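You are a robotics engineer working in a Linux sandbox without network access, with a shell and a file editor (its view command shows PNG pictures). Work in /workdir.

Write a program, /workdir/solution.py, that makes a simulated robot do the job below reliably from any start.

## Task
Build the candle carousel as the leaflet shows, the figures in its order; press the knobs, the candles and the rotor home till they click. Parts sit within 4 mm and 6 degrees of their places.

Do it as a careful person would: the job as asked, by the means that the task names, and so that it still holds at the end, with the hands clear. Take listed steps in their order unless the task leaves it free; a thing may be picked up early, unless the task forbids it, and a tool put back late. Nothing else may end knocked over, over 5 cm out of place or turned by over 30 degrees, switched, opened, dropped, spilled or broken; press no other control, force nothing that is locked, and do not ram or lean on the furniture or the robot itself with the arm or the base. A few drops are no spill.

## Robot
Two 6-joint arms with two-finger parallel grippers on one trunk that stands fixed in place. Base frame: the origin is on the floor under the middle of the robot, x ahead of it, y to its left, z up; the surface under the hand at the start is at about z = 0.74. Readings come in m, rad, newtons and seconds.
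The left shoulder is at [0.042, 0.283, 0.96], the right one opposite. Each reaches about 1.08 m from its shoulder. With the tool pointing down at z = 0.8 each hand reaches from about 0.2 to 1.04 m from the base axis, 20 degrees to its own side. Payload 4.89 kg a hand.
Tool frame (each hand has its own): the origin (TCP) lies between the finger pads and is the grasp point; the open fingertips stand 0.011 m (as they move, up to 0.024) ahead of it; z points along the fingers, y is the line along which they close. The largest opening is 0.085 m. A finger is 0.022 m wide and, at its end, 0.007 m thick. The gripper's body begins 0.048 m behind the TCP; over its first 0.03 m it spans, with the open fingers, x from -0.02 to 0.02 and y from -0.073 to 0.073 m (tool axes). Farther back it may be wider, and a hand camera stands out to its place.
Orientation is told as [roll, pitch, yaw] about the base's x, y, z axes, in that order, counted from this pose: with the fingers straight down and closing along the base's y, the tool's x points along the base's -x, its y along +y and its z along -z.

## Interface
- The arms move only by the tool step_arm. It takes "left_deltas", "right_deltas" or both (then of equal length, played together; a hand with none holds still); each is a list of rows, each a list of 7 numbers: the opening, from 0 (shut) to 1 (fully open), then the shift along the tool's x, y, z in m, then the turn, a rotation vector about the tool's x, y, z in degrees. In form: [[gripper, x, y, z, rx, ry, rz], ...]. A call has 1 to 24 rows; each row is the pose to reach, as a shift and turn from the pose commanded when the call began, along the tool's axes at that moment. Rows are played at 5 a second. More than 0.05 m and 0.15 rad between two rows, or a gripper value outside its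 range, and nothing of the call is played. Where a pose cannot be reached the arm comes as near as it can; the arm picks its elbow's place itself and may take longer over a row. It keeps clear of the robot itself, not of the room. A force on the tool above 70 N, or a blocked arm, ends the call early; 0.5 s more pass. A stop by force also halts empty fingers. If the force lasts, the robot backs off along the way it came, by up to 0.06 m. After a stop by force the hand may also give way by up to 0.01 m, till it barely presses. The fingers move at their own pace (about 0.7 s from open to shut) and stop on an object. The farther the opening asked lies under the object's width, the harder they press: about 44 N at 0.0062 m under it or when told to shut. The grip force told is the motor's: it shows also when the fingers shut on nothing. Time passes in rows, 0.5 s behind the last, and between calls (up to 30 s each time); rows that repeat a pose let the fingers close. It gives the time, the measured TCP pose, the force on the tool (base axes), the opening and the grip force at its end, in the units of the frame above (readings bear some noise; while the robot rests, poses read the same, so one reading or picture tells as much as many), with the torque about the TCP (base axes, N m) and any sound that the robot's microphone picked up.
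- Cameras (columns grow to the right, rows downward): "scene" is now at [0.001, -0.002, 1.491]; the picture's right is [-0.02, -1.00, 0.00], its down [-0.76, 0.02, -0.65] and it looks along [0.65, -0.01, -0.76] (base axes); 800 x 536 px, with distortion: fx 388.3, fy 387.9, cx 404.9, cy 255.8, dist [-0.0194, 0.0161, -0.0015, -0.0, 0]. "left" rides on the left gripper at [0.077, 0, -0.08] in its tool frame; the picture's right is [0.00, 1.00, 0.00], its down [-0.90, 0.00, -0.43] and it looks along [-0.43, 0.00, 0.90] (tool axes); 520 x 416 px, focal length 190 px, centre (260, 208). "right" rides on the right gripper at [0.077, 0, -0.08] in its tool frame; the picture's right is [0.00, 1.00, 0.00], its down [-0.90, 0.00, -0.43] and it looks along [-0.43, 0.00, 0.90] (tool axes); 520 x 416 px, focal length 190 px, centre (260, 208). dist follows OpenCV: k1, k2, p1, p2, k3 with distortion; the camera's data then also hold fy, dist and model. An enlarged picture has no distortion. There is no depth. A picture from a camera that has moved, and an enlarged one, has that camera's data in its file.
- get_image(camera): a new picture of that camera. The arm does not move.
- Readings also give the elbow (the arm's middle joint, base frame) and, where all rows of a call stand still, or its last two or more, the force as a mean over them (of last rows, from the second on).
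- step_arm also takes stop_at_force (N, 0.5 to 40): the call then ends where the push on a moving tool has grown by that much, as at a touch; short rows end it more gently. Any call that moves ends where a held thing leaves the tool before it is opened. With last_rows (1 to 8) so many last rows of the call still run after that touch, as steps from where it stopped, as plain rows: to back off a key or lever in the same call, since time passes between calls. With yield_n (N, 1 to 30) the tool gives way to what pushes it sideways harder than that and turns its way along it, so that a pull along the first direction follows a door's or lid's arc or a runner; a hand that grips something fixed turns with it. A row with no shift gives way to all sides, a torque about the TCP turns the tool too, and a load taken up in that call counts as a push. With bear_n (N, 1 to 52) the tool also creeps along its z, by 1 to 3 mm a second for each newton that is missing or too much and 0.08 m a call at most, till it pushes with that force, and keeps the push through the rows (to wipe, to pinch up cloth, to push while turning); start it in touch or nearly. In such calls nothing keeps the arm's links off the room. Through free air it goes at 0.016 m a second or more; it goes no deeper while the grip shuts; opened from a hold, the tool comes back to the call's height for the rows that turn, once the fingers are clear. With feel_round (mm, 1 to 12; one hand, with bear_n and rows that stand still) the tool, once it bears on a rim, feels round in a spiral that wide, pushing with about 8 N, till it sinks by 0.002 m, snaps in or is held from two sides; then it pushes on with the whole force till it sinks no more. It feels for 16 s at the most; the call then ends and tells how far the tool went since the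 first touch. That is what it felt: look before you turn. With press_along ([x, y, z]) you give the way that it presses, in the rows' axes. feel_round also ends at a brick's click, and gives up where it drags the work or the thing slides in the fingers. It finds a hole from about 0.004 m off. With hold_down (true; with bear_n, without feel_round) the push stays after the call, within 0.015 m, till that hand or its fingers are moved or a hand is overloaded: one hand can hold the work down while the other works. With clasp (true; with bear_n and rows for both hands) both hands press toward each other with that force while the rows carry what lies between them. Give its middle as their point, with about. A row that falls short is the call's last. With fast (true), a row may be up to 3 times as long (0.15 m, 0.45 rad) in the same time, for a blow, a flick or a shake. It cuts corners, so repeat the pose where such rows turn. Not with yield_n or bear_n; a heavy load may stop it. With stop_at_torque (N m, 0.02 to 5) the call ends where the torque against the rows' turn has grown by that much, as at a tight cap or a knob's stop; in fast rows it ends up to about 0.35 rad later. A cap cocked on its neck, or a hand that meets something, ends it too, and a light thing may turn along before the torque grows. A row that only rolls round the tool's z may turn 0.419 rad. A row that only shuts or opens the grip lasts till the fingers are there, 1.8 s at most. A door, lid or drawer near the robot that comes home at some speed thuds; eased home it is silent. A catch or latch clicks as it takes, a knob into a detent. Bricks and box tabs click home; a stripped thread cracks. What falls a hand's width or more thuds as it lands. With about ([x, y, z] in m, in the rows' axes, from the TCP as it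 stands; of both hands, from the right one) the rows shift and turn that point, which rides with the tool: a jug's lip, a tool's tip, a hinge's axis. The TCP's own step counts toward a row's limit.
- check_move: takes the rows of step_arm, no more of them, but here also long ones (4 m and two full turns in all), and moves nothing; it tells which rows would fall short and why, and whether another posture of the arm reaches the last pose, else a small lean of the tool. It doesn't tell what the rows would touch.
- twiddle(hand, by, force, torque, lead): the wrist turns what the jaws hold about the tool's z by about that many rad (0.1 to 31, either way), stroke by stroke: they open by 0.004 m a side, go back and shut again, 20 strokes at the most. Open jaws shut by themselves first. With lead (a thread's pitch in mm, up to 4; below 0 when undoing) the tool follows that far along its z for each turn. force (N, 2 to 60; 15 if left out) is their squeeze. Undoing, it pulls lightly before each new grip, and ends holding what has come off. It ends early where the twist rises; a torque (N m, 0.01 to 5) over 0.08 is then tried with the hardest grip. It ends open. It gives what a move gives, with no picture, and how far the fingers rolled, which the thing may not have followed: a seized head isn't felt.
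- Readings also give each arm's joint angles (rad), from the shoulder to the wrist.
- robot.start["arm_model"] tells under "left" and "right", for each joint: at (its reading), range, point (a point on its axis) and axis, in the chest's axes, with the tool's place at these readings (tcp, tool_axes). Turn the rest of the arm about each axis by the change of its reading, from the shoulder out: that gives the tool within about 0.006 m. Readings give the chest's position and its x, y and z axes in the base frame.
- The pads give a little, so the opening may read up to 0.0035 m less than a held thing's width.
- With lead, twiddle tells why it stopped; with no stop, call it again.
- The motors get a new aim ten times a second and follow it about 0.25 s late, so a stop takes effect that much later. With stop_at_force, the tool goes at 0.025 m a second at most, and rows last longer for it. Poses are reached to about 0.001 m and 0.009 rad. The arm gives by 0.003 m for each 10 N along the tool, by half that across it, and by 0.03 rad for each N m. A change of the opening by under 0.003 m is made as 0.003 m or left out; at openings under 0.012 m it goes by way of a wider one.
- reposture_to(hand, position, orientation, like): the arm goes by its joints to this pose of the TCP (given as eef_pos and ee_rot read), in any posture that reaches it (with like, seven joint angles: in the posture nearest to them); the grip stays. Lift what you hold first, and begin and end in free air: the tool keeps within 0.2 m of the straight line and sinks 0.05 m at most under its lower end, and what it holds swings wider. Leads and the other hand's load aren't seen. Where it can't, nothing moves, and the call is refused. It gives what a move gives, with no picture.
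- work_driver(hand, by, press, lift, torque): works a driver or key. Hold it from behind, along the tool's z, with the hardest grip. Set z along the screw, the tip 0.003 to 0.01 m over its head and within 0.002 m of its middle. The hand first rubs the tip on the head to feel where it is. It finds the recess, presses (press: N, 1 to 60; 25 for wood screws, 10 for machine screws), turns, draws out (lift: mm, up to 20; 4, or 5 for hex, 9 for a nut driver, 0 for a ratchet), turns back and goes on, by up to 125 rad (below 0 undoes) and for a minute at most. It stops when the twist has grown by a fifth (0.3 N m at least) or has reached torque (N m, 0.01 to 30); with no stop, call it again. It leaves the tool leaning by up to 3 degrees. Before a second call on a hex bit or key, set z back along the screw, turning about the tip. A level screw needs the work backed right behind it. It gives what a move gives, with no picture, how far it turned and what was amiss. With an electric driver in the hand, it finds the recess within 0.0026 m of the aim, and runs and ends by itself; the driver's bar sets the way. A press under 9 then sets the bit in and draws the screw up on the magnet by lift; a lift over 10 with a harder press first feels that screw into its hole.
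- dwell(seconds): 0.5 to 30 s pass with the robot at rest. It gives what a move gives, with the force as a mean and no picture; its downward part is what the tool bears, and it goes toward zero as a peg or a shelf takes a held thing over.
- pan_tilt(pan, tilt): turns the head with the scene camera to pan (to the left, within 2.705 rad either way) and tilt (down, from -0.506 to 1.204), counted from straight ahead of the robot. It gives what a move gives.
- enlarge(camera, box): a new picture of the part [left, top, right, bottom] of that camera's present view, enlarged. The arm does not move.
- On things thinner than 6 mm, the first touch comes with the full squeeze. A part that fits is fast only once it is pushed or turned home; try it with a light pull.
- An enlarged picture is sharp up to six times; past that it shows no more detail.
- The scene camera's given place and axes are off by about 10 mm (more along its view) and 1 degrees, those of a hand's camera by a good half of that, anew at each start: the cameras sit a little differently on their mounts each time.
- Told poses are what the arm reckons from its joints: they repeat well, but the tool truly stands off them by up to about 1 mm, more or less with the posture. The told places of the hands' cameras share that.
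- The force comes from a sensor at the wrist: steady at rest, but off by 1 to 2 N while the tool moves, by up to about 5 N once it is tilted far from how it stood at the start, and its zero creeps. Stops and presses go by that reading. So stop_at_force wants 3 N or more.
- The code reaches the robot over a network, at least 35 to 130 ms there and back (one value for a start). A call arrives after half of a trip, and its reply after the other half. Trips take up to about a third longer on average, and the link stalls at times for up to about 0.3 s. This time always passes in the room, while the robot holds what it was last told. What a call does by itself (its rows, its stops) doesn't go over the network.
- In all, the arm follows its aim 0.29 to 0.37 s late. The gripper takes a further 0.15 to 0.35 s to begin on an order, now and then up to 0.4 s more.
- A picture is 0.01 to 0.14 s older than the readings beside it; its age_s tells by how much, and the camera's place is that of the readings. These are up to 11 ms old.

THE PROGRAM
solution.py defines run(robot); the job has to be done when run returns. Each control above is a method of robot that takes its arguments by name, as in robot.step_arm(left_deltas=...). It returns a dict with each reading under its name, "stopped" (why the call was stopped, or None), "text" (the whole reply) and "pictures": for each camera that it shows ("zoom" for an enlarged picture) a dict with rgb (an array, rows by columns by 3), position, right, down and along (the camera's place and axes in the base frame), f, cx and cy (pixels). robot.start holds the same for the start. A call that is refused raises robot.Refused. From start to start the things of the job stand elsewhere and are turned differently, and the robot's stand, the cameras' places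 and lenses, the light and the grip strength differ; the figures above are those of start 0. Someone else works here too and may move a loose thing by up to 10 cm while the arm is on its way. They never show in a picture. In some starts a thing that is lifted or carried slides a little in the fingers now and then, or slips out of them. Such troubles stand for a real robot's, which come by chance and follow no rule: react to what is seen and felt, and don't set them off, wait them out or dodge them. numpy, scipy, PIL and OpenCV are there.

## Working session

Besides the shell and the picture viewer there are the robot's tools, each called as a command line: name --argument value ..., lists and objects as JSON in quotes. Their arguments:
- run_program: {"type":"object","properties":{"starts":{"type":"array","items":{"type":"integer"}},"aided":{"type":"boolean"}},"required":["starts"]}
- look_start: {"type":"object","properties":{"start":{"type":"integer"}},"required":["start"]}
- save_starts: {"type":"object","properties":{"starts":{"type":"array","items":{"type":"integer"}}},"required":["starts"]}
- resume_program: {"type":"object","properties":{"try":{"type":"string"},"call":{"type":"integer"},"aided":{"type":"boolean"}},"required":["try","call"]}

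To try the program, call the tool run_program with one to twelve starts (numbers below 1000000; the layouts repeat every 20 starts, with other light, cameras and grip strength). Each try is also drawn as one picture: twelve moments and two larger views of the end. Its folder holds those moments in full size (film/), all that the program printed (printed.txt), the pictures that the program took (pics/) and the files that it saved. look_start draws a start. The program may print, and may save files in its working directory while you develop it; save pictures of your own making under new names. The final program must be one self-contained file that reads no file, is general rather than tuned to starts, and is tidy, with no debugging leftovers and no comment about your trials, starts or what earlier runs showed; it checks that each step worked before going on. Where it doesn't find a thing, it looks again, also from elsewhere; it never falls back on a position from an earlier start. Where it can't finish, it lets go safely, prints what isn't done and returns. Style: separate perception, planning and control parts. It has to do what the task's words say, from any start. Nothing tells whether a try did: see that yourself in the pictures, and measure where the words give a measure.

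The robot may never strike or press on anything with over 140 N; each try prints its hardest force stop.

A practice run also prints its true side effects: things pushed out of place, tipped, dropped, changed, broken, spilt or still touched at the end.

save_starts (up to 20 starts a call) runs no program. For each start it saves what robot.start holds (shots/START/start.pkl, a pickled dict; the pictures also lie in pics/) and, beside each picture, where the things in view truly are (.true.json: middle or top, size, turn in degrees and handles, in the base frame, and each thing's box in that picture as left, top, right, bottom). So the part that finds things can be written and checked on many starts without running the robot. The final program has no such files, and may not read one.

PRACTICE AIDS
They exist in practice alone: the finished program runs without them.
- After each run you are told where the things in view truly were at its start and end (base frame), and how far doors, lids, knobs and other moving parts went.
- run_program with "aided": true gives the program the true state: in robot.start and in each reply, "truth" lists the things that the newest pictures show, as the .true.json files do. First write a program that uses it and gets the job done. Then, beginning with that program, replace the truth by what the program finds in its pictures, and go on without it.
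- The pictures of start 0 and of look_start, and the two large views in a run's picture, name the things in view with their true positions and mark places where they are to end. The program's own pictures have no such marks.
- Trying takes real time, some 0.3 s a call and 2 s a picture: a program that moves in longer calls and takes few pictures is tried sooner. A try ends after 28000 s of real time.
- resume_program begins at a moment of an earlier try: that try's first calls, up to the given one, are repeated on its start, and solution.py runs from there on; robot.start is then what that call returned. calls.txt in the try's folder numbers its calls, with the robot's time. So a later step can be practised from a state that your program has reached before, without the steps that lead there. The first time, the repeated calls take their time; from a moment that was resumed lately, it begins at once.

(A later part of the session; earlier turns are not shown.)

```bash
cd /workdir && ./mk "DEV['keys']=('Trouble','Error','NOT','END','TOP','WANTED','Not done'); DEV['maxrec']=14" && cat src/job.py src/skills.py
```

```text
3134 lines
from skills import *
# ======================================================================================
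# The job: the leaflet step by step, with a fresh look at everything whenever a step fails.
# ======================================================================================

TRIES_PER_STEP = 10
BUILD_HEIGHT = 0.23


class Job(Builder):
    @property
    def working_arm(self):
        return max(self.arms, key=lambda arm: (bool(arm.load), not arm.parked))

    @property
    def open_steps(self):
        return self.scene.open_steps if self.ready else LEAFLET

    def draw_back(self, arm):
        """Takes the hand, with its load, slowly up and out of the work; from the rim of its reach, inward as well."""
        tops = self.room(arm).tops(arm.aim)
        if not tops:
            arm.feel(at_height(arm.aim, max(SURVEY_HEIGHT - 0.05, arm.aim[2, 3])), 5 * MM, 15)
            middle = make_pose((0.55, 0.25 * arm.kinematics.side, SURVEY_HEIGHT), tool_axes(hand_angles(arm.aim)[0]))
            arm.feel(between(arm.aim, middle, 0.4), 5 * MM, 15)
            return
        top = next((top for top in tops if top[2, 3] > self.scene.floor + BUILD_HEIGHT), tops[-1])
        if top[2, 3] > arm.aim[2, 3]:
            arm.feel(top, 5 * MM, 15)

    def inspect(self, arm):
        """Looks at the build from all round and strikes the steps whose parts are not home; gives the views."""
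        scene = self.scene
        for _ in range(2):
            views = self.look_around(arm, scene.build_cloud, INSPECTION_LOOKS)
            if scene.measure_base(views):
                scene.review_build(views)
                self.just_inspected = True
                return views
            scene.find_base(self.look_about(arm, scene.base.middle, 0.22))
        raise Trouble("the base was not found")

    def recover(self, trouble):
        """Takes a fresh look at the build and, unless a part is in hand, at the table."""
        arm, scene = self.working_arm, self.scene
        if isinstance(trouble, Slip):
            scene.lose(trouble.part)
            scene.lose(Thing(trouble.part.kind, arm.taken_from))
            arm.set_fingers(arm.load_width + RELEASE_PLAY)
        elif arm.target is not None:
            arm.failed_at.append(arm.target)
        arm.target, arm.misses = None, arm.misses + 1
        self.draw_back(arm)
        views = self.look_about(arm, trouble.part.middle, 0.15) if trouble.part else []
        views += self.inspect(arm)
        if scene.is_keeled_over:
            if arm.load:
                self.put_away(arm)
            views = self.inspect(self.right_spindle())
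            if scene.is_keeled_over:
                raise Trouble("the spindle has keeled over")
        if not arm.load and (scene.wanted or trouble.part):
            for part in scene.take_stock(views + self.survey()):
                scene.confirm(part, self.look_closely(part))
            scene.close_search()

    def look_closely(self, part):
        """Views of a part from all round, by the arm on its side."""
        arm = max(self.arms, key=lambda arm: arm.kinematics.side * part.middle[1])
        return self.look_around(arm, part.cloud, CLOSE_LOOKS)

    def work(self):
        """Builds till an inspection finds all parts home, or till a step has failed too often."""
        failures, trouble = Counter(), None
        while max(failures.values(), default=0) < TRIES_PER_STEP:
            try:
                if not self.ready:
                    self.get_ready()
                elif trouble:
                    self.recover(trouble)
                while self.open_steps:
                    self.build(self.open_steps[0])
                self.inspect(self.working_arm)
                if not self.open_steps:
                    return
                raise Trouble("not all parts are home")
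            except Trouble as newest:
                print(f"Trouble: {newest}.")
                failures[next(iter(self.open_steps), None)] += 1
                trouble = newest

    def finish(self):
        """Sets down what is still in hand, takes both hands clear, and tells what is left to do."""
        for arm in self.arms * 3:
            try:
                if arm.load:
                    self.put_away(arm)
                self.park(arm)
            except Trouble as trouble:
                print(f"Trouble: {trouble}.")
        left = ", ".join(step.kind.name for step in self.open_steps)
        print(f"Not done: {left}." if left else "The carousel is built.")


def run(robot):
    job = Job(robot)
    job.work()
    job.finish()
from arm import *
# ======================================================================================
# Control, part 2: getting about and looking.
# ======================================================================================

SURVEY_HEIGHT = 1.15
SURVEY_STOPS = ((0.47, 0.36, -20, 0), (0.76, 0.36, 5, 10), (0.80, 0.08, 30, 12), (0.62, 0.15, 75, 0), (0.50, 0.05, 15, 0))
SURVEY_BOXES = ([20, 0, 307, 230], [213, 0, 500, 230])
PARKING_PLACE = np.array([0.38, 0.62, 1.2])

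# Ways to look at a spot: the hand's yaw and tilt (degrees), and where the spot is from the camera (m, tool axes).
CALIBRATION_LOOKS = ((-60, 20, (-0.03, 0, 0.2)), (0, 0, (-0.025, 0, 0.17)), (0, 35, (-0.035, 0, 0.24)),
                     (60, 10, (-0.025, 0, 0.17)), (120, 20, (-0.03, 0, 0.2)))
INSPECTION_LOOKS = ((-70, 25, (-0.04, 0, 0.26)), (-10, 40, (-0.04, 0, 0.26)), (50, 35, (-0.04, 0, 0.26)),
                    (110, 25, (-0.04, 0, 0.26)), (0, -20, (0.04, 0, 0.26)))
CLOSE_LOOKS = ((-90, 20, (-0.04, 0, 0.18)), (0, 20, (-0.04, 0, 0.18)), (90, 20, (-0.04, 0, 0.18)),
               (0, -35, (0.02, 0, 0.18)))
ALL_ROUND_LOOKS = ((0, 30, (-0.04, 0, 0.28)), (0, 0, (-0.04, 0.17, 0.25)), (0, -15, (0.05, 0, 0.27)),
                   (0, 0, (-0.04, -0.17, 0.25)))


class Lookout:
    """Moves the arms through the room, one at a time, and keeps the scene up to date."""

    def __init__(self, robot):
        self.arms = [Arm(robot, "right"), Arm(robot, "left")]
        self.scene, self.ready, self.surveys, self.just_inspected = None, False, 0, False

    @property
    def sidestep(self):
        """A shift that differs from one survey to the next, so that each looks from elsewhere."""
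        return np.array([0.62, 0.41, 0]) * self.surveys % 1 * (-0.05, 0.05, 0)

    def room(self, arm):
        opening = arm.width if arm.load else arm.opening
        return Room(self.scene.obstacles(), self.scene.floor, arm.kinematics, opening, arm.load, self.scene.headroom)

    def travel(self, arm, goal):
        for other in self.arms:
            if other is not arm:
                self.park(other)
        route = self.room(arm).route(arm.aim, goal)
        if route is None:
            raise Trouble("there is no clear route")
        arm.parked = False
        arm.move(*route)

    def park(self, arm):
        if not arm.parked:
            place = make_pose(PARKING_PLACE * (1, arm.kinematics.side, 1), tool_axes(0))
            route = self.room(arm).route(arm.aim, place) if self.scene else None
            arm.move(*(route or [at_height(arm.aim, max(SURVEY_HEIGHT, arm.aim[2, 3]))] * 3 + [place]))
            arm.parked = True

    def survey(self):
        """Views that cover the table, from high above it."""
        views, shift = [], self.sidestep
        self.surveys += 1
        for arm, other in (self.arms[::-1], self.arms):
            self.park(other)
            if self.scene:
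                self.park(arm)
            arm.opening, arm.parked, side = FULL_OPENING, False, arm.kinematics.side
            arm.move(at_height(arm.aim, max(SURVEY_HEIGHT, arm.aim[2, 3])))
            for x, y, yaw, tilt in SURVEY_STOPS:
                arm.move(make_pose(((x, y, SURVEY_HEIGHT) + shift) * (1, side, 1), tool_axes(side * yaw * DEG, tilt * DEG)))
                views += [arm.view(box) for box in SURVEY_BOXES]
        return views

    def look_around(self, arm, points, looks):
        """Views of some points from several sides, each from as near as there is room."""
        views, middle = [], (points.min(axis=0) + points.max(axis=0)) / 2
        if not arm.load:
            arm.set_fingers(FULL_OPENING)
        room = self.room(arm)
        for yaw, tilt, sight in looks:
            axes = tool_axes(-arm.kinematics.side * yaw * DEG, tilt * DEG)
            for scale in np.arange(1, 2, 0.15):
                tool = make_pose(middle - axes @ (arm.camera.mount[:3, 3] + scale * np.array(sight)), axes)
                if room.is_roomy(tool) and room.route(arm.aim, tool):
                    self.travel(arm, tool)
                    views.append(arm.look_at(points, 5 * MM))
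                    break
        return views

    def look_about(self, arm, place, radius):
        """Wide views of the table around a place."""
        middle = np.r_[place[:2], self.scene.floor] + self.sidestep
        return self.look_around(arm, middle + circle(radius, 0), ALL_ROUND_LOOKS)

    def look_over(self, arm, tool, rise, *sights):
        """Goes to the lookout over a tool pose; gives it, and views of each (points, room) from both its sides."""
        lookouts = self.room(arm).lookouts(tool, rise)
        if lookouts is None:
            raise Trouble("there is no room to look")
        top, (first, second) = lookouts
        self.travel(arm, first)
        views = [arm.look_at(*sight) for sight in sights]
        arm.move(second)
        return top, views + [arm.look_at(*sight) for sight in sights]

    def get_ready(self):
        """Finds the base, then the true mounts of both cameras, and with their help the parts."""
        views = self.survey()
        base = find_base([arm.camera for arm in self.arms], views)
        if base is None:
            raise Trouble("the base was not found")
        self.scene = Scene(base)
        self.scene.take_stock(views)
        for arm in self.arms:
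            base = recalibrate(self.look_around(arm, base.cloud, CALIBRATION_LOOKS), base)
            if base.quality < 0.7:
                raise Trouble("the close views of the base do not agree")
        self.scene = Scene(base)
        self.scene.take_stock(views)
        self.ready = True

    def measure_build(self, steps, views):
        """Measures the base and the parts of these steps; they must be found, unless an inspection has just done so."""
        if self.scene.measure_base(views) is False and not self.just_inspected:
            raise Trouble("the base is not where it was")
        for step in steps:
            if self.scene.measure_built(step, views) is False and not self.just_inspected:
                raise Trouble(f"the {step.kind.name} is not where it was put")
        self.just_inspected = False


# ======================================================================================
# Control, part 3: taking parts and putting them in.
# ======================================================================================

TOUCH_FORCE, SEAT_FORCE, GRIP_PRESS_FORCE, TOP_PRESS_FORCE = 4, 6, 30, 50
LIGHT_PUSH, GUIDING_PUSH = 1.4, 6
HOVER, GRIP_DOUBT = 2.5 * MM, 3.5 * MM
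HOPS, MISSES_PER_GRIP = 16, 3

# How far outside its peg a figure is aimed, try by try: a peg that is pushed down swings outward, into the hole.
OUTWARD_AIMS = np.array([0.9, 0.9, 1.8, 0.2, 2.6, 1.3]) * MM


def supports_of(step):
    """The steps whose parts show where this step's part has to go."""
    if step.kind is CROSSBAR:
        return [SPINDLE_STEP, *POST_STEPS]
    return [SPINDLE_STEP, TURNTABLE_STEP] if step.host is TURNTABLE_STEP else [step.host] * bool(step.host)


def tool_for(arm, pose, goal, height=0.0):
    """The tool's pose with its load this high over a pose, and turned about its axis to be most like `goal`."""
    spin = heading((inverse(pose) @ goal)[:3, 0])
    if arm.load.kind is CROSSBAR:
        spin -= wrap(spin, np.pi)
    return pose @ upright(UP * height, spin) @ inverse(arm.load.pose)


class Builder(Lookout):
    def build(self, step):
        """Does one step of the leaflet, or what is left of it, and checks the result."""
        if step not in self.scene.built:
            transfer = self.fetch(step)
            self.put_in(transfer.arm, step, transfer.goal)
            self.check(transfer.arm, step)
        if step.clicks and step not in self.scene.pressed:
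            self.check(self.press_from_above(step), step)

    # ---- taking and setting down

    def fetch(self, step):
        """Gets a part for this step into a hand, held so that it can be put in; gives the way to its seat."""
        stagings = 0
        for _ in range(6):
            arm = next((arm for arm in self.arms if arm.load), None)
            if arm:
                promising = arm.load.kind is step.kind and arm.misses < MISSES_PER_GRIP
                transfer = promising and TransferPlanner([arm], self.scene, arm.carried).to_seat(step)
                if transfer:
                    return transfer
                self.put_away(arm)
            parts = [part for part in self.scene.loose if part.kind is step.kind]
            if not parts:
                raise Trouble(f"no {step.kind.name} was found", next(iter(self.scene.last_seen(step.kind)), None))
            transfer = least_awkward(self.plan(part, step, stagings) for part in parts)
            if transfer is None:
                raise Trouble(f"there is no way to get at the {step.kind.name}", parts[0])
            if self.take(transfer) and not transfer.to_seat:
                self.set_down(transfer.arm, transfer.goal)
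                stagings += 1
        raise Trouble(f"the {step.kind.name} could not be taken")

    def plan(self, part, step, stagings):
        """A transfer of a part straight to its seat, or first to an open place if it is awkward to get at; or None."""
        planner = TransferPlanner(self.arms, self.scene, part)
        direct, may_stage = planner.to_seat(step), stagings < 1 + (lies(part.pose) and not stays_lying(part))
        if direct and (direct.cost < AWKWARD or not may_stage):
            return direct
        return min(filter(None, (direct, planner.to_open_place(step))), key=lambda each: each.cost, default=None)

    def take(self, transfer):
        """Looks at a part from close by and takes it; tells False if it lies too far off for this transfer."""
        scene, part, arm, grasp = self.scene, transfer.part, transfer.arm, transfer.grasp
        arm.opening, arm.target = grasp.opening, part.pose @ grasp.pick
        top, views = self.look_over(arm, arm.target, LOOK_RISE, (part.cloud, 12 * MM))
        others = scene.near(part.middle, 0.2, part)
        seen = measure_resting(part, views, others, scene.floor)
        if seen.quality < SEEN:
            scene.refuted.append(part.middle)
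            raise Trouble(f"the {part.kind.name} is not where it was", part)
        expected = part.pose
        scene.correct(part, nearest_turn(seen, expected))
        if drift(part.kind, expected, part.pose) > 4 * MM or strays(arm.target, part.pose @ grasp.pick):
            return False
        self.reach_for(arm, part, part.pose @ grasp.pick, top)
        last_view = arm.look_at(part.cloud, 5 * MM)
        if fit(part, [last_view], table_freedom(part, MM), others=others).quality < 0.6 * seen.quality:
            raise Trouble(f"the {part.kind.name} has been moved", part)
        part.pose = fit(part, [*views, last_view], table_freedom(part, MM), others=others).pose
        self.grip(arm, part, grasp)
        way = UP if is_on_side(part) or is_on_edge(part) else part.pose[:3, 2]
        arm.feel(shifted(arm.aim, way * (0.04 if part.kind.wheel else 0.025)), 5 * MM, 12)
        return True

    def reach_for(self, arm, part, pick, top):
        """Brings the open fingers down around a part; if it lies, they may touch what it lies on."""
        arm.move(at_height(pick, top[2, 3]))
        if not arm.feel(pick, 5 * MM, TOUCH_FORCE):
            if not lies(part.pose) or (arm.pose - pick)[2, 3] > 4 * MM:
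                raise Trouble("the fingers met something", part)
            arm.play([at_height(pick, arm.pose[2, 3] + 1 * MM)])

    def grip(self, arm, part, grasp):
        arm.set_fingers(0)
        if abs(arm.width - grasp.width) > GRIP_DOUBT:
            arm.set_fingers(grasp.opening)
            raise Trouble(f"the fingers missed the {part.kind.name}", part)
        self.scene.loose.remove(part)
        arm.load_width, arm.target, arm.misses = arm.width, None, 0
        pads = transform(inverse(part.pose) @ arm.pose, UP * 15 * MM)
        held = Thing(part.kind, inverse(arm.pose) @ part.pose)
        arm.load = Thing(part.kind, settled_in_hand(held, UP * np.clip(pads[2], 0, part.kind.height)))
        arm.load = measure_gripped(arm.load, arm.look_at(arm.carried.cloud, 5 * MM, through_load=True))
        arm.taken_from = arm.carried.pose

    def check_load(self, arm):
        """Looks whether the part has slid in the fingers, and allows for it; tells by how much.

        If it has slid out of sight, it will be set down and taken anew.
        """
        before, seen = arm.load, measure_held(arm.load, arm.look_at(arm.carried.cloud, 10 * MM, through_load=True))
        if seen.quality < 0.45:
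            arm.misses = MISSES_PER_GRIP
            return np.inf
        arm.load = seen
        return drift(before.kind, before.pose, seen.pose)

    def let_go(self, arm, push=0.0):
        """Eases off, opens a little and draws off; gives the part as it was left."""
        arm.ease_off(push)
        part, arm.load, arm.target = arm.carried, None, None
        arm.set_fingers(arm.width + RELEASE_PLAY)
        arm.move(shifted(arm.aim, -0.06 * arm.aim[:3, 2] if part.kind is TURNTABLE else UP * 0.03), stride=0.01)
        return part

    def set_down(self, arm, goal):
        planned = goal @ inverse(arm.load.pose)
        self.travel(arm, shifted(planned, UP * LOOK_RISE))
        self.check_load(arm)
        tool = goal @ inverse(arm.load.pose)
        if strays(planned, tool) and self.room(arm).crowding(tool) == np.inf:
            raise Trouble(f"the {arm.load.kind.name} slid in the fingers")
        arm.move(shifted(tool, UP * 0.03))
        arm.feel(shifted(tool, UP * 4 * MM), 5 * MM, TOUCH_FORCE)
        arm.feel(shifted(tool, -UP * 3 * MM), 1 * MM, TOUCH_FORCE)
        part = self.let_go(arm)
        self.scene.loose.insert(0, part)
        if lies(part.pose) and part.kind is not KNOB:
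            self.scene.confirm(part, self.look_around(arm, part.cloud, CLOSE_LOOKS))

    def put_away(self, arm):
        """Sets the load down in an open place, or else where it was taken from."""
        transfer = TransferPlanner([arm], self.scene, arm.carried).to_open_place()
        self.set_down(arm, transfer.goal if transfer else arm.taken_from)

    # ---- putting in

    def put_in(self, arm, step, goal):
        """Brings the held part over its seat, turned like `goal`, lowers it home and lets it go."""
        scene, arm.target = self.scene, goal @ inverse(arm.load.pose)
        gates, _ = gates_of(scene, step)
        top, views = self.look_over(arm, arm.target, rise_for(step), (scene.build_cloud, 5 * MM),
                                    (transform(*gates[0])[None], 25 * MM))
        self.measure_build(supports_of(step), views)
        if np.linalg.norm((scene.seat(step) - goal)[:3, 3]) > 10 * MM:
            raise Trouble(f"the place for the {step.kind.name} has moved")
        near = tool_for(arm, gates_of(scene, step)[0][0][0], goal, 0.015)
        arm.move(at_height(near, top[2, 3]), near, stride=0.02)
        if self.check_load(arm) > 3 * MM:
            raise Trouble(f"the {step.kind.name} slid in the fingers")
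        arm.clicked = False
        if step in FIGURE_STEPS:
            self.watch_peg(arm, step, views)
            self.lower_figure(arm, step, goal)
        else:
            self.lower(arm, step, goal)
        if step is SPINDLE_STEP:
            self.wedge_bearing(arm, inverse(arm.load.pose), about_z(-15 * DEG) @ scene.front)
        if step is ROTOR_STEP and arm.clicked:
            arm.ease_off(0.5 * MM)
            arm.move(centring(scene, arm.carried.pose) @ arm.aim, stride=1 * MM)
        scene.built[step] = self.let_go(arm, 3 * MM * step.clicks)
        if step is TURNTABLE_STEP:
            scene.built[step].pose = nearest_turn(scene.built[step], scene.seat(step))
        if step in FIGURE_STEPS:
            scene.built[step].pose = scene.seat(step)
            self.watch_peg(arm, step)
        if step.clicks and arm.clicked:
            scene.pressed[step] = True

    def lower(self, arm, step, goal):
        """Lowers a part through its gates till it is felt to sit; presses it if it is to click."""
        (gates, seat), aside = gates_of(self.scene, step), np.zeros(3)
        for gate, point in gates:
            aside = self.thread(arm, goal, gate, point, aside, LIGHT_PUSH if step.kind in (TURNTABLE, CROSSBAR) else GUIDING_PUSH)
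        seat = shifted(seat, aside)
        if arm.feel(tool_for(arm, seat, goal, 2.5 * MM), 3 * MM, SEAT_FORCE):
            arm.feel(tool_for(arm, seat, goal, -4 * MM), 1 * MM, SEAT_FORCE)
        if step.clicks:
            self.press(arm, GRIP_PRESS_FORCE, 2 * MM)
        if (inverse(seat) @ arm.carried.pose)[2, 3] > min(0.6 * step.depth, 8) * MM:
            raise Trouble(f"the {step.kind.name} does not go down")

    def thread(self, arm, goal, gate, point, expected, push):
        """Feels a point of the part past a tip or a mouth, trying aside if it catches; gives how far aside.

        A crossbar that catches may swing between the pads at a push too light to be felt, so it is watched.
        """
        search, way = HoleSearch(expected), -gate[:3, 2] * (HOVER + 3.5 * MM)
        for _ in range(HOPS):
            aside = search.best_spot()
            above = tool_for(arm, shifted(gate, aside), goal, HOVER)
            free = arm.feel(above, 3 * MM, TOUCH_FORCE)
            if free:
                arm.steady(above, transform(arm.load.pose, point))
            start, free = arm.aim, free and arm.sink(way, push)
            search.rule_out(transform(arm.carried.pose, point) - transform(gate, point))
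            if not (arm.load.kind is CROSSBAR and self.check_load(arm) > 2 * MM) and free:
                return aside + np.cross(unit(way), np.cross((arm.aim - start)[:3, 3], unit(way)))
            arm.play([at_height(arm.aim, above[2, 3] + 0.5 * MM)])
        raise Trouble(f"the {arm.load.kind.name} does not go in")

    def wedge_bearing(self, arm, hold, side):
        """hold: the tool's pose in the frame of the spindle that it holds."""
        poses = [pose @ hold for pose in wedging(self.scene, arm.pose @ inverse(hold), side)]
        arm.play(rows_along([arm.aim, *poses], 2 * MM))

    def lower_figure(self, arm, step, goal):
        """Lowers a figure onto its peg. The turntable gives way to a push too light to be felt, so it is watched."""
        for outward in OUTWARD_AIMS:
            for height in (5 * MM, HOVER):
                seat = self.scene.seat(step)
                seat = shifted(seat, outward * unit(seat[:3, 3] - transform(self.scene.built[step.host].pose, 6 * MM * UP)))
                above = tool_for(arm, seat, goal, PEG.height + height)
                arm.move(above, stride=5 * MM)
                tipped = self.watch_peg(arm, step)
            arm.steady(above, arm.load.pose[:3, 3])
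            rest, free, gap = min(tipped, 0.7 * MM), True, np.inf
            while free and gap > 1.6 * MM:
                free = arm.sink(-seat[:3, 2] * 1.25 * MM, LIGHT_PUSH)
                sunk = rest - self.watch_peg(arm, step)
                gap = (inverse(self.scene.seat(step)) @ arm.carried.pose)[2, 3]
                free &= sunk < (1.5 if gap > PEG.height - 1.2 * MM else 3) * MM
            if gap < 6 * MM:
                return self.ease_down(arm, step, min(gap, 1.6 * MM))
            arm.move(at_height(arm.aim, above[2, 3] + 3 * MM), stride=2 * MM)
            self.watch_peg(arm, step)
        raise Trouble(f"the {step.kind.name} does not go on its peg")

    def ease_down(self, arm, step, gap):
        """Sets a figure flush and lets the turntable take its weight gently: if it swung over, it might keel over."""
        scene, figure = self.scene, arm.carried.pose
        swing, axis = tipping(scene, [*scene.figures, step]), scene.built[TURNTABLE_STEP].pose[:3, 2]
        flush = nudged(figure, np.r_[-axis * (gap - 0.6 * MM), np.cross(figure[:3, 2], axis)])
        arm.move(swing @ flush @ inverse(figure) @ arm.aim, stride=1 * MM)
        scene.move(SPINDLE_STEP, swing @ scene.built[SPINDLE_STEP].pose)
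        self.watch_peg(arm, step)

    def watch_peg(self, arm, step, earlier_views=()):
        tipped = self.scene.measure_peg(step, [*earlier_views, arm.look_at(self.scene.built[step.host].cloud, 5 * MM)])
        if tipped is None:
            raise Trouble("the turntable is not where it was")
        return tipped

    def press(self, arm, force, travel):
        """Pushes straight down, a little harder each time, till it clicks or that force or travel is reached."""
        lowest = arm.pose[2, 3] - travel
        for _ in range(20):
            if arm.clicked or arm.force[2] > force or arm.pose[2, 3] < lowest:
                return
            arm.play(rows_along([arm.aim, shifted(arm.aim, -UP * 1.5 * MM)], 1.01 * MM))

    def press_from_above(self, step):
        """Presses a part home with the shut fingertips; gives the arm that did it."""
        found = TransferPlanner(self.arms, self.scene, self.scene.built[step]).onto_top()
        if found is None:
            raise Trouble(f"there is no room to press the {step.kind.name}")
        arm, tool = found
        arm.opening, arm.clicked = 0.0, False
        self.travel(arm, shifted(tool, UP * 0.02))
        arm.feel(shifted(tool, -UP * 4 * MM), 2 * MM, TOUCH_FORCE)
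        self.press(arm, TOP_PRESS_FORCE, 10 * MM)
        self.scene.pressed[step] = arm.clicked
        arm.move(shifted(tool, UP * 0.015), stride=0.01)
        return arm

    def right_spindle(self):
        """Swings a keeled-over spindle up again, with all that it carries; gives the arm that did it."""
        scene, spindle = self.scene, self.scene.built[SPINDLE_STEP]
        transfer = TransferPlanner(self.arms, scene, spindle).up_again()
        if transfer is None:
            raise Trouble("there is no way to get at the spindle")
        arm, grasp = transfer.arm, transfer.grasp
        arm.opening, arm.target = grasp.opening, spindle.pose @ grasp.pick
        top, views = self.look_over(arm, arm.target, LOOK_RISE, (spindle.cloud, 12 * MM))
        self.measure_build([SPINDLE_STEP], views)
        self.reach_for(arm, spindle, spindle.pose @ grasp.pick, top)
        arm.set_fingers(0)
        if abs(arm.width - grasp.width) < GRIP_DOUBT:
            start, end = (pose @ make_pose(UP * 2 * MM) for pose in (spindle.pose, transfer.goal))
            if arm.play([between(start, end, share) @ grasp.hold for share in np.linspace(0, 1, ROWS_PER_CALL)]):
                arm.feel(shifted(arm.aim, -UP * 5 * MM), 1 * MM, TOUCH_FORCE)
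                self.wedge_bearing(arm, grasp.hold, unit(spindle.pose[:3, 2] * (1, 1, 0)))
                scene.move(BEARING_STEP, scene.seat(BEARING_STEP))
                scene.move(SPINDLE_STEP, transfer.goal)
                scene.checked -= set(FIGURE_STEPS)
        arm.set_fingers(grasp.opening)
        arm.move(shifted(arm.aim, UP * LOOK_RISE), stride=0.01)
        return arm

    def check(self, arm, step):
        """Looks whether the part of this step is home."""
        scene = self.scene
        _, views = self.look_over(arm, arm.aim, 0.025, (scene.build_cloud, 5 * MM), (scene.built[step].cloud, 10 * MM))
        self.measure_build([each for each in supports_of(step) if each is not BEARING_STEP], views)
        found = scene.measure_built(step, views, proud=True)
        if not (found and scene.is_home(step) or found is not False and scene.pressed.get(step)):
            raise Trouble(f"the {step.kind.name} is not home")
        scene.settle(step)
```

run_program --starts '[75,76,77,78,79,80,81,82]'

```text
start 75: the program ran to its end; ended at 2725 s after 1564 calls; force stops 0; side effects: none; picture: runs/044_start75/film.png
truly, at the start (base frame, m): carousel base middle [0.615, 0.072, 0.756], turned -83.0 degrees; spindle bearing middle [0.412, -0.149, 0.749], turned 57.0 degrees; carousel spindle middle [0.72, -0.194, 0.832], turned 74.0 degrees; carousel turntable middle [0.422, 0.19, 0.752], turned 169.0 degrees; wooden fir middle [0.471, -0.024, 0.766], turned -31.0 degrees; wooden snowman middle [0.516, -0.145, 0.763], turned -135.0 degrees; wooden gnome middle [0.848, -0.218, 0.766], turned -38.0 degrees; carousel post middle [0.739, -0.127, 0.819], turned 74.0 degrees; carousel post middle [0.701, -0.26, 0.819], turned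 74.0 degrees; carousel crossbar middle [0.761, 0.043, 0.745], turned -90.0 degrees; post knob middle [0.531, -0.071, 0.749], turned -152.0 degrees; post knob middle [0.426, -0.104, 0.749], turned -142.0 degrees; carousel rotor middle [0.68, 0.319, 0.761], turned 65.0 degrees; carousel candle middle [0.689, -0.113, 0.778], turned 74.0 degrees; carousel candle middle [0.676, -0.157, 0.778], turned 74.0 degrees; carousel candle middle [0.663, -0.201, 0.778], turned 74.0 degrees
truly, at the end (base frame, m): carousel base middle [0.615, 0.072, 0.756], turned -83.0 degrees; carousel spindle middle [0.616, 0.072, 0.85], turned 68.0 degrees; carousel turntable middle [0.615, 0.072, 0.796], turned 158.0 degrees; wooden fir middle [0.637, 0.044, 0.816], turned -9.0 degrees; wooden snowman middle [0.629, 0.105, 0.814], turned -142.0 degrees; wooden gnome middle [0.579, 0.066, 0.817], turned -100.0 degrees; carousel post middle [0.623, -0.001, 0.832], turned 67.0 degrees; carousel post middle [0.606, 0.146, 0.832], turned 66.0 degrees; carousel crossbar middle [0.615, 0.072, 0.888], turned -84.0 degrees; post knob middle [0.623, -0.001, 0.906], turned 149.0 degrees; post knob middle [0.606, 0.146, 0.906], turned -109.0 degrees; carousel rotor middle [0.621, 0.361, 0.761], turned -71.0 degrees; carousel candle middle [0.671, 0.132, 0.791], turned 66.0 degrees; carousel candle middle [0.683, 0.027, 0.791], turned 33.0 degrees; carousel candle middle [0.558, 0.013, 0.791], turned 65.0 degrees; carousel candle middle [0.546, 0.117, 0.791], turned 127.0 degrees
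', 'spindle', 'turntable']
Trouble: no bearing was found.
[1331]  recovered; loose: WANTED ['spindle', 'turntable']
Trouble: the bearing is not where it was.
[1393]  recovered; loose: WANTED ['bearing', 'spindle']
Trouble: no bearing was found.
[1450]  recovered; loose: WANTED ['bearing', 'spindle', 'turntable']
Trouble: no bearing was found.
[1506]  recovered; loose: WANTED ['bearing', 'spindle', 'turntable']
Trouble: no bearing was found.
[1563]  recovered; loose: WANTED ['bearing', 'spindle', 'turntable']
Trouble: no bearing was found.
Not done: bearing, spindle, turntable, gnome, snowman, fir, rotor.
END t=2725 open ['bearing', 'spindle', 'turntable', 'gnome', 'snowman', 'fir', 'rotor']

real 3220 s, cpu 760, calls 1564, pics 674

start 76: the program ran to its end; ended at 1046 s after 763 calls; force stops 0; side effects: none; picture: runs/044_start76/film.png
truly, at the start (base frame, m): carousel base middle [0.629, -0.038, 0.756], turned -4.0 degrees; spindle bearing middle [0.847, -0.389, 0.749], turned 171.0 degrees; carousel spindle middle [0.738, -0.258, 0.832], turned 103.0 degrees; carousel turntable middle [0.449, 0.181, 0.752], turned 43.0 degrees; wooden fir middle [0.449, -0.292, 0.766], turned -22.0 degrees; wooden snowman middle [0.594, -0.27, 0.763], turned 47.0 degrees; wooden gnome middle [0.436, -0.125, 0.766], turned 104.0 degrees; carousel post middle [0.722, -0.191, 0.819], turned 103.0 degrees; carousel post middle [0.754, -0.326, 0.819], turned 103.0 degrees; carousel crossbar middle [0.784, -0.049, 0.745], turned 92.0 degrees; post knob middle [0.5, -0.294, 0.749], turned -117.0 degrees; post knob middle [0.484, -0.079, 0.749], turned -33.0 degrees; carousel rotor middle [0.65, 0.191, 0.761], turned 121.0 degrees; carousel candle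 middle [0.672, -0.203, 0.778], turned 103.0 degrees; carousel candle middle [0.682, -0.248, 0.778], turned 103.0 degrees; carousel candle middle [0.693, -0.293, 0.778], turned 103.0 degrees
truly, at the end (base frame, m): carousel base middle [0.629, -0.038, 0.756], turned -4.0 degrees; carousel spindle middle [0.629, -0.037, 0.85], turned 102.0 degrees; carousel turntable middle [0.629, -0.038, 0.796], turned 26.0 degrees; wooden fir middle [0.645, -0.07, 0.817], turned -9.0 degrees; wooden snowman middle [0.649, -0.007, 0.813], turned 14.0 degrees; wooden gnome middle [0.593, -0.035, 0.817], turned 99.0 degrees; carousel post middle [0.555, -0.033, 0.832], turned 101.0 degrees; carousel post middle [0.703, -0.042, 0.832], turned 120.0 degrees; carousel crossbar middle [0.629, -0.037, 0.888], turned -4.0 degrees; post knob middle [0.703, -0.042, 0.906], turned -49.0 degrees; post knob middle [0.555, -0.032, 0.906], turned 85.0 degrees; carousel rotor middle [0.63, -0.034, 0.947], turned 131.0 degrees; carousel candle middle [0.678, -0.104, 0.791], turned 86.0 degrees; carousel candle middle [0.572, -0.097, 0.791], turned 101.0 degrees; carousel candle middle [0.58, 0.028, 0.791], turned 131.0 degrees; carousel candle middle [0.685, 0.021, 0.791], turned 101.0 degrees
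END t=1046 open []

real 1511 s, cpu 115, calls 763, pics 291

start 77: the program ran to its end; ended at 1022 s after 767 calls; force stops 0; side effects: none; picture: runs/044_start77/film.png
truly, at the start (base frame, m): carousel base middle [0.699, -0.046, 0.756], turned -90.0 degrees; spindle bearing middle [0.563, -0.163, 0.749], turned 145.0 degrees; carousel spindle middle [0.873, -0.284, 0.832], turned 94.0 degrees; carousel turntable middle [0.565, 0.178, 0.752], turned 73.0 degrees; wooden fir middle [0.736, -0.343, 0.766], turned -65.0 degrees; wooden snowman middle [0.721, -0.271, 0.763], turned 76.0 degrees; wooden gnome middle [0.945, -0.331, 0.766], turned 16.0 degrees; carousel post middle [0.868, -0.215, 0.819], turned 94.0 degrees; carousel post middle [0.878, -0.353, 0.819], turned 94.0 degrees; carousel crossbar middle [0.862, -0.028, 0.745], turned -70.0 degrees; post knob middle [0.532, 0.002, 0.749], turned -52.0 degrees; post knob middle [0.623, -0.243, 0.749], turned 165.0 degrees; carousel rotor middle [0.728, 0.261, 0.761], turned -92.0 degrees; carousel candle middle [0.816, -0.219, 0.778], turned 94.0 degrees; carousel candle middle [0.82, -0.265, 0.778], turned 94.0 degrees; carousel candle middle [0.823, -0.311, 0.778], turned 94.0 degrees
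truly, at the end (base frame, m): carousel base middle [0.699, -0.046, 0.756], turned -90.0 degrees; spindle bearing middle [0.699, -0.046, 0.767], turned 145.0 degrees; carousel spindle middle [0.7, -0.045, 0.85], turned 89.0 degrees; carousel turntable middle [0.699, -0.045, 0.796], turned 32.0 degrees; wooden fir middle [0.719, -0.076, 0.817], turned 54.0 degrees; wooden snowman middle [0.716, -0.013, 0.814], turned 75.0 degrees; wooden gnome middle [0.663, -0.047, 0.817], turned 75.0 degrees; carousel post middle [0.699, -0.119, 0.832], turned 89.0 degrees; carousel post middle [0.699, 0.029, 0.832], turned 89.0 degrees; carousel crossbar middle [0.699, -0.046, 0.888], turned -90.0 degrees; post knob middle [0.699, -0.119, 0.906], turned 166.0 degrees; post knob middle [0.699, 0.029, 0.906], turned -165.0 degrees; carousel rotor middle [0.701, -0.045, 0.947], turned -90.0 degrees; carousel candle middle [0.762, 0.007, 0.791], turned 120.0 degrees; carousel candle middle [0.762, -0.098, 0.791], turned 102.0 degrees; carousel candle middle [0.636, -0.098, 0.791], turned 14.0 degrees
END t=1022 open []

real 1468 s, cpu 104, calls 767, pics 292

start 78: the program ran to its end; ended at 1216 s after 886 calls; force stops 0; side effects: none; picture: runs/044_start78/film.png
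truly, at the start (base frame, m): carousel base middle [0.604, 0.074, 0.756], turned -90.0 degrees; spindle bearing middle [0.581, -0.173, 0.749], turned -145.0 degrees; carousel spindle middle [0.763, -0.162, 0.832], turned 79.0 degrees; carousel turntable middle [0.502, 0.283, 0.752], turned -96.0 degrees; wooden fir middle [0.392, -0.002, 0.766], turned 161.0 degrees; wooden snowman middle [0.487, -0.179, 0.763], turned -154.0 degrees; wooden gnome middle [0.517, -0.058, 0.766], turned 78.0 degrees; carousel post middle [0.776, -0.094, 0.819], turned 79.0 degrees; carousel post middle [0.75, -0.23, 0.819], turned 79.0 degrees; carousel crossbar middle [0.767, 0.097, 0.745], turned -90.0 degrees; post knob middle [0.434, -0.245, 0.749], turned -174.0 degrees; post knob middle [0.462, 0.034, 0.749], turned -148.0 degrees; carousel rotor middle [0.689, 0.297, 0.761], turned 76.0 degrees; carousel candle middle [0.725, -0.084, 0.778], turned 79.0 degrees; carousel candle middle [0.716, -0.129, 0.778], turned 79.0 degrees; carousel candle middle [0.707, -0.174, 0.778], turned 79.0 degrees
truly, at the end (base frame, m): carousel base middle [0.604, 0.074, 0.756], turned -90.0 degrees; carousel spindle middle [0.606, 0.073, 0.85], turned 36.0 degrees; carousel turntable middle [0.605, 0.073, 0.796], turned 161.0 degrees; wooden fir middle [0.629, 0.046, 0.816], turned 157.0 degrees; wooden snowman middle [0.617, 0.108, 0.814], turned -153.0 degrees; wooden gnome middle [0.57, 0.066, 0.817], turned 78.0 degrees; carousel post middle [0.604, -0.001, 0.832], turned 75.0 degrees; carousel post middle [0.605, 0.148, 0.832], turned 94.0 degrees; carousel crossbar middle [0.605, 0.073, 0.888], turned -90.0 degrees; post knob middle [0.604, -0.001, 0.906], turned -22.0 degrees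; post knob middle [0.605, 0.148, 0.906], turned 66.0 degrees; carousel rotor middle [0.608, 0.072, 0.947], turned 90.0 degrees; carousel candle middle [0.667, 0.126, 0.791], turned 75.0 degrees; carousel candle middle [0.666, 0.021, 0.791], turned 135.0 degrees; carousel candle middle [0.541, 0.021, 0.791], turned 75.0 degrees; carousel candle middle [0.541, 0.126, 0.791], turned 123.0 degrees
Trouble: the spindle slipped out of the fingers.
Trouble: the rotor is not home.
END t=1216 open []

real 1612 s, cpu 131, calls 886, pics 330

start 79: the program ran to its end; ended at 1168 s after 861 calls; force stops 0; side effects: none; picture: runs/044_start79/film.png
truly, at the start (base frame, m): carousel base middle [0.668, -0.019, 0.756], turned -89.0 degrees; spindle bearing middle [0.643, -0.319, 0.749], turned 36.0 degrees; carousel spindle middle [0.82, -0.242, 0.832], turned 89.0 degrees; carousel turntable middle [0.478, 0.147, 0.752], turned 21.0 degrees; wooden fir middle [0.825, 0.018, 0.766], turned 2.0 degrees; wooden snowman middle [0.533, -0.24, 0.763], turned 161.0 degrees; wooden gnome middle [0.569, -0.151, 0.766], turned 13.0 degrees; carousel post middle [0.821, -0.173, 0.819], turned 89.0 degrees; carousel post middle [0.819, -0.311, 0.819], turned 89.0 degrees; carousel crossbar middle [0.484, -0.045, 0.745], turned 95.0 degrees; post knob middle [0.417, -0.254, 0.749], turned -8.0 degrees; post knob middle [0.592, -0.254, 0.749], turned 47.0 degrees; carousel rotor middle [0.746, 0.193, 0.761], turned 103.0 degrees; carousel candle middle [0.769, -0.172, 0.778], turned 89.0 degrees; carousel candle middle [0.769, -0.218, 0.778], turned 89.0 degrees; carousel candle middle [0.768, -0.264, 0.778], turned 89.0 degrees
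truly, at the end (base frame, m): carousel base middle [0.669, -0.019, 0.756], turned -89.0 degrees; spindle bearing middle [0.668, -0.019, 0.767], turned 42.0 degrees; carousel spindle middle [0.669, -0.021, 0.85], turned 90.0 degrees; carousel turntable middle [0.668, -0.021, 0.796], turned 34.0 degrees; wooden fir middle [0.688, -0.051, 0.816], turned 49.0 degrees; wooden snowman middle [0.684, 0.012, 0.815], turned 163.0 degrees; wooden gnome middle [0.632, -0.024, 0.817], turned 45.0 degrees; carousel post middle [0.67, -0.094, 0.832], turned 92.0 degrees; carousel post middle [0.667, 0.055, 0.832], turned 91.0 degrees; carousel crossbar middle [0.669, -0.02, 0.888], turned 91.0 degrees; post knob middle [0.67, -0.094, 0.906], turned -180.0 degrees; post knob middle [0.667, 0.055, 0.906], turned -164.0 degrees; carousel rotor middle [0.669, -0.021, 0.947], turned 92.0 degrees; carousel candle middle [0.73, 0.035, 0.791], turned 92.0 degrees; carousel candle middle [0.733, -0.07, 0.791], turned 92.0 degrees; carousel candle middle [0.607, -0.074, 0.791], turned 16.0 degrees
Trouble: the gnome is not home.
Trouble: the crossbar slipped out of the fingers.
END t=1168 open []

real 1594 s, cpu 132, calls 861, pics 338

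start 80: the program ran to its end; ended at 1199 s after 889 calls; force stops 0; side effects: none; picture: runs/044_start80/film.png
truly, at the start (base frame, m): carousel base middle [0.595, 0.048, 0.756], turned -180.0 degrees; spindle bearing middle [0.435, -0.036, 0.749], turned -100.0 degrees; carousel spindle middle [0.751, -0.215, 0.832], turned 96.0 degrees; carousel turntable middle [0.536, 0.242, 0.752], turned 62.0 degrees; wooden fir middle [0.525, -0.183, 0.766], turned -50.0 degrees; wooden snowman middle [0.454, -0.135, 0.763], turned 124.0 degrees; wooden gnome middle [0.405, -0.149, 0.766], turned 91.0 degrees; carousel post middle [0.744, -0.147, 0.819], turned 96.0 degrees; carousel post middle [0.758, -0.284, 0.819], turned 96.0 degrees; carousel crossbar middle [0.755, 0.056, 0.745], turned -93.0 degrees; post knob middle [0.434, -0.268, 0.749], turned -110.0 degrees; post knob middle [0.415, -0.074, 0.749], turned 171.0 degrees; carousel rotor middle [0.709, 0.251, 0.761], turned 86.0 degrees; carousel candle middle [0.692, -0.152, 0.778], turned 96.0 degrees; carousel candle middle [0.697, -0.198, 0.778], turned 96.0 degrees; carousel candle middle [0.701, -0.243, 0.778], turned 96.0 degrees
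truly, at the end (base frame, m): carousel base middle [0.595, 0.048, 0.756], turned -180.0 degrees; spindle bearing middle [0.596, 0.049, 0.767], turned -96.0 degrees; carousel spindle middle [0.594, 0.049, 0.85], turned 88.0 degrees; carousel turntable middle [0.595, 0.049, 0.796], turned 29.0 degrees; wooden fir middle [0.612, 0.018, 0.817], turned -40.0 degrees; wooden snowman middle [0.613, 0.08, 0.815], turned 123.0 degrees; wooden gnome middle [0.558, 0.049, 0.816], turned 120.0 degrees; carousel post middle [0.521, 0.048, 0.832], turned 91.0 degrees; carousel post middle [0.669, 0.049, 0.832], turned 91.0 degrees; carousel crossbar middle [0.595, 0.048, 0.888], turned -179.0 degrees; post knob middle [0.521, 0.048, 0.906], turned -150.0 degrees; post knob middle [0.669, 0.049, 0.906], turned -44.0 degrees; carousel rotor middle [0.593, 0.049, 0.947], turned 90.0 degrees; carousel candle middle [0.649, -0.014, 0.791], turned 91.0 degrees; carousel candle middle [0.543, -0.015, 0.791], turned 60.0 degrees; carousel candle middle [0.542, 0.111, 0.791], turned 136.0 degrees
Trouble: there is no room to look.
Trouble: the fir slipped out of the fingers.
[871]   TOP PRESS rotor True
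END t=1199 open []

real 1648 s, cpu 129, calls 889, pics 337

start 81: the program ran to its end; ended at 1539 s after 1119 calls; force stops 0; side effects: none; picture: runs/044_start81/film.png
truly, at the start (base frame, m): carousel base middle [0.423, 0.051, 0.756], turned 122.0 degrees; spindle bearing middle [0.652, -0.296, 0.749], turned -140.0 degrees; carousel spindle middle [0.672, -0.148, 0.832], turned 92.0 degrees; carousel turntable middle [0.489, 0.288, 0.752], turned -157.0 degrees; wooden fir middle [0.409, -0.14, 0.766], turned -166.0 degrees; wooden snowman middle [0.55, -0.278, 0.763], turned 140.0 degrees; wooden gnome middle [0.546, -0.177, 0.766], turned 55.0 degrees; carousel post middle [0.669, -0.079, 0.819], turned 92.0 degrees; carousel post middle [0.675, -0.217, 0.819], turned 92.0 degrees; carousel crossbar middle [0.684, 0.107, 0.745], turned -109.0 degrees; post knob middle [0.867, -0.204, 0.749], turned 33.0 degrees; post knob middle [0.776, -0.166, 0.749], turned 1.0 degrees; carousel rotor middle [0.672, 0.306, 0.761], turned 101.0 degrees; carousel candle middle [0.617, -0.081, 0.778], turned 92.0 degrees; carousel candle middle [0.619, -0.127, 0.778], turned 92.0 degrees; carousel candle middle [0.621, -0.173, 0.778], turned 92.0 degrees
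truly, at the end (base frame, m): carousel base middle [0.423, 0.051, 0.756], turned 122.0 degrees; carousel spindle middle [0.423, 0.051, 0.85], turned 92.0 degrees; carousel turntable middle [0.423, 0.051, 0.796], turned -89.0 degrees; wooden fir middle [0.441, 0.019, 0.817], turned -138.0 degrees; wooden snowman middle [0.44, 0.082, 0.815], turned 129.0 degrees; wooden gnome middle [0.386, 0.051, 0.816], turned -151.0 degrees; carousel post middle [0.463, -0.011, 0.832], turned 92.0 degrees; carousel post middle [0.383, 0.114, 0.832], turned 94.0 degrees; carousel crossbar middle [0.424, 0.051, 0.888], turned 123.0 degrees; post knob middle [0.383, 0.114, 0.906], turned 120.0 degrees; post knob middle [0.463, -0.011, 0.906], turned -60.0 degrees; carousel rotor middle [0.422, 0.051, 0.947], turned 122.0 degrees; carousel candle middle [0.448, 0.13, 0.791], turned 93.0 degrees; carousel candle middle [0.505, 0.041, 0.791], turned 107.0 degrees; carousel candle middle [0.399, -0.027, 0.791], turned 107.0 degrees; carousel candle middle [0.342, 0.062, 0.791], turned 140.0 degrees
Trouble: the gnome is not home.
Trouble: the snowman is not where it was.
Trouble: the place for the fir has moved.
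Trouble: the crossbar slid in the fingers.
Trouble: the fingers missed the knob.
Trouble: the spindle is not where it was put.
END t=1539 open []

real 2037 s, cpu 204, calls 1119, pics 399

start 82: the program ran to its end; ended at 2118 s after 1399 calls; force stops 0; side effects: none; picture: runs/044_start82/film.png
truly, at the start (base frame, m): carousel base middle [0.541, 0.015, 0.756], turned 67.0 degrees; spindle bearing middle [0.667, -0.163, 0.749], turned -150.0 degrees; carousel spindle middle [0.859, -0.254, 0.832], turned 79.0 degrees; carousel turntable middle [0.643, 0.259, 0.752], turned -70.0 degrees; wooden fir middle [0.711, -0.289, 0.766], turned 105.0 degrees; wooden snowman middle [0.928, -0.392, 0.763], turned -1.0 degrees; wooden gnome middle [0.744, -0.032, 0.766], turned -31.0 degrees; carousel post middle [0.872, -0.186, 0.819], turned 79.0 degrees; carousel post middle [0.846, -0.321, 0.819], turned 79.0 degrees; carousel crossbar middle [0.804, 0.07, 0.745], turned -179.0 degrees; post knob middle [0.589, -0.397, 0.749], turned -7.0 degrees; post knob middle [0.718, 0.013, 0.749], turned -92.0 degrees; carousel rotor middle [0.81, 0.181, 0.761], turned 86.0 degrees; carousel candle middle [0.821, -0.176, 0.778], turned 79.0 degrees; carousel candle middle [0.812, -0.221, 0.778], turned 79.0 degrees; carousel candle middle [0.803, -0.266, 0.778], turned 79.0 degrees
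truly, at the end (base frame, m): carousel base middle [0.541, 0.015, 0.756], turned 67.0 degrees; spindle bearing middle [0.541, 0.015, 0.767], turned -147.0 degrees; carousel spindle middle [0.54, 0.014, 0.85], turned 82.0 degrees; carousel turntable middle [0.54, 0.015, 0.796], turned -85.0 degrees; wooden fir middle [0.56, -0.014, 0.817], turned -159.0 degrees; wooden snowman middle [0.555, 0.048, 0.815], turned 6.0 degrees; wooden gnome middle [0.504, 0.011, 0.816], turned 21.0 degrees; carousel post middle [0.512, -0.053, 0.832], turned 80.0 degrees; carousel post middle [0.571, 0.083, 0.832], turned 81.0 degrees; carousel crossbar middle [0.541, 0.014, 0.888], turned 66.0 degrees; post knob middle [0.511, -0.032, 0.767], turned -116.0 degrees; post knob middle [0.571, 0.083, 0.906], turned 74.0 degrees; carousel rotor middle [0.81, 0.181, 0.761], turned 86.0 degrees; carousel candle middle [0.82, -0.176, 0.778], turned 79.0 degrees; carousel candle middle [0.811, -0.221, 0.778], turned 79.0 degrees; carousel candle middle [0.803, -0.266, 0.778], turned 79.0 degrees
le: the snowman slid in the fingers.
Trouble: the fir slid in the fingers.
Trouble: the crossbar slid in the fingers.
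Trouble: the knob slipped out of the fingers.
Trouble: the knob has been moved.
Trouble: the knob is not where it was.
Trouble: the knob is not where it was.
Trouble: the knob slid in the fingers.
Trouble: the knob is not home.
Trouble: there is no way to get at the knob.
Trouble: there is no way to get at the knob.
Trouble: there is no way to get at the knob.
Trouble: there is no way to get at the knob.
Trouble: there is no way to get at the knob.
Not done: knob, candle, candle, candle, candle, rotor.
END t=2118 open ['knob', 'candle', 'candle', 'candle', 'candle', 'rotor']

real 2386 s, cpu 265, calls 1399, pics 613
```

```bash
cd /workdir && grep "CONFIRM\|FORCED\|Trouble\| plan \|built \|UNDO\|NOT HOME\| ! \|recovered" runs/044_start75/full.txt | tail -50 | cut -c1-260
```

```text
[893]   ! heard: snap
[902]  built candle [ 0.  -0.1  0. ] lean 0.1
[902]  plan candle left pick -136/15/0 place -173/15/0 cost 0.6 
[935]   ! heard: snap
[944]  built candle [ 0.1 -0.4  0. ] lean 0.2
[944]  plan candle left pick -136/15/0 place -144/15/-0 cost 0.3 
[974]   ! heard: snap
[983]  built candle [-0.2  0.   0. ] lean 0.2
[983]  plan rotor left pick 36/-0/0 place 22/0/0 cost 0.3 
Trouble: the rotor slid in the fingers.
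[1010]   UNDO spindle
[1010]   UNDO turntable
[1010]   UNDO gnome
[1010]   UNDO snowman
[1010]   UNDO fir
[1010]  recovered; loose:  ['spindle', 'turntable', 'gnome', 'snowman', 'fir', 'rotor']
Trouble: no spindle was found.
[1084]   CONFIRM gnome 4 [579.  65. 817.] lean 0 q0.92 -> [([579.0, 66.0, 817.0], 1, 0.9)]
[1091]   CONFIRM fir 3 [637.  43. 816.] lean 0 q0.83 -> [([637.0, 43.0, 817.0], 1, 0.92)]
[1099]   CONFIRM snowman 3 [629. 104. 815.] lean 0 q0.85 -> [([629.0, 105.0, 815.0], 1, 0.95)]
[1099]  recovered; loose: WANTED ['spindle', 'turntable']
Trouble: no spindle was found.
[1118]   UNDO bearing
[1158]   CONFIRM bearing 1 [1022.  302.  747.] lean 127 q0.64 -> []
[1158]  recovered; loose: WANTED ['spindle', 'turntable']
Trouble: there is no way to get at the bearing.
[1213]   CONFIRM bearing 3 [694. 562. 759.] lean 107 q0.89 -> []
[1213]  recovered; loose: WANTED ['bearing', 'spindle', 'turntable']
Trouble: no bearing was found.
[1270]   CONFIRM turntable 3 [615.  71. 797.] lean 0 q0.92 -> []
[1278]   CONFIRM bearing 3 [698. 546. 810.] lean 80 q0.80 -> []
[1278]  recovered; loose: WANTED ['bearing', 'spindle', 'turntable']
Trouble: no bearing was found.
[1331]   CONFIRM bearing 1 [1018.  324.  753.] lean 89 q0.81 -> [([1023.0, 332.0, 749.0], 122, 0.64)]
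[1331]  recovered; loose: WANTED ['spindle', 'turntable']
[1331]  plan bearing left pick 0/20/-15 place 8/-11/2 cost 2.4 STAGING
Trouble: the bearing is not where it was.
[1385]   CONFIRM turntable 0 [1142.  181.  845.] lean 17 q0.94 -> [([1142.0, 181.0, 845.0], 17, 0.94)]
[1393]   CONFIRM bearing 3 [705. 608. 753.] lean 80 q0.85 -> []
[1393]  recovered; loose: WANTED ['bearing', 'spindle']
Trouble: no bearing was found.
[1450]   CONFIRM bearing 3 [584. 625. 853.] lean 91 q0.73 -> []
[1450]  recovered; loose: WANTED ['bearing', 'spindle', 'turntable']
Trouble: no bearing was found.
[1506]   CONFIRM bearing 3 [576. 654. 750.] lean 0 q0.69 -> []
[1506]  recovered; loose: WANTED ['bearing', 'spindle', 'turntable']
Trouble: no bearing was found.
[1563]   CONFIRM bearing 3 [693. 561. 763.] lean 95 q0.88 -> []
[1563]  recovered; loose: WANTED ['bearing', 'spindle', 'turntable']
Trouble: no bearing was found.
```

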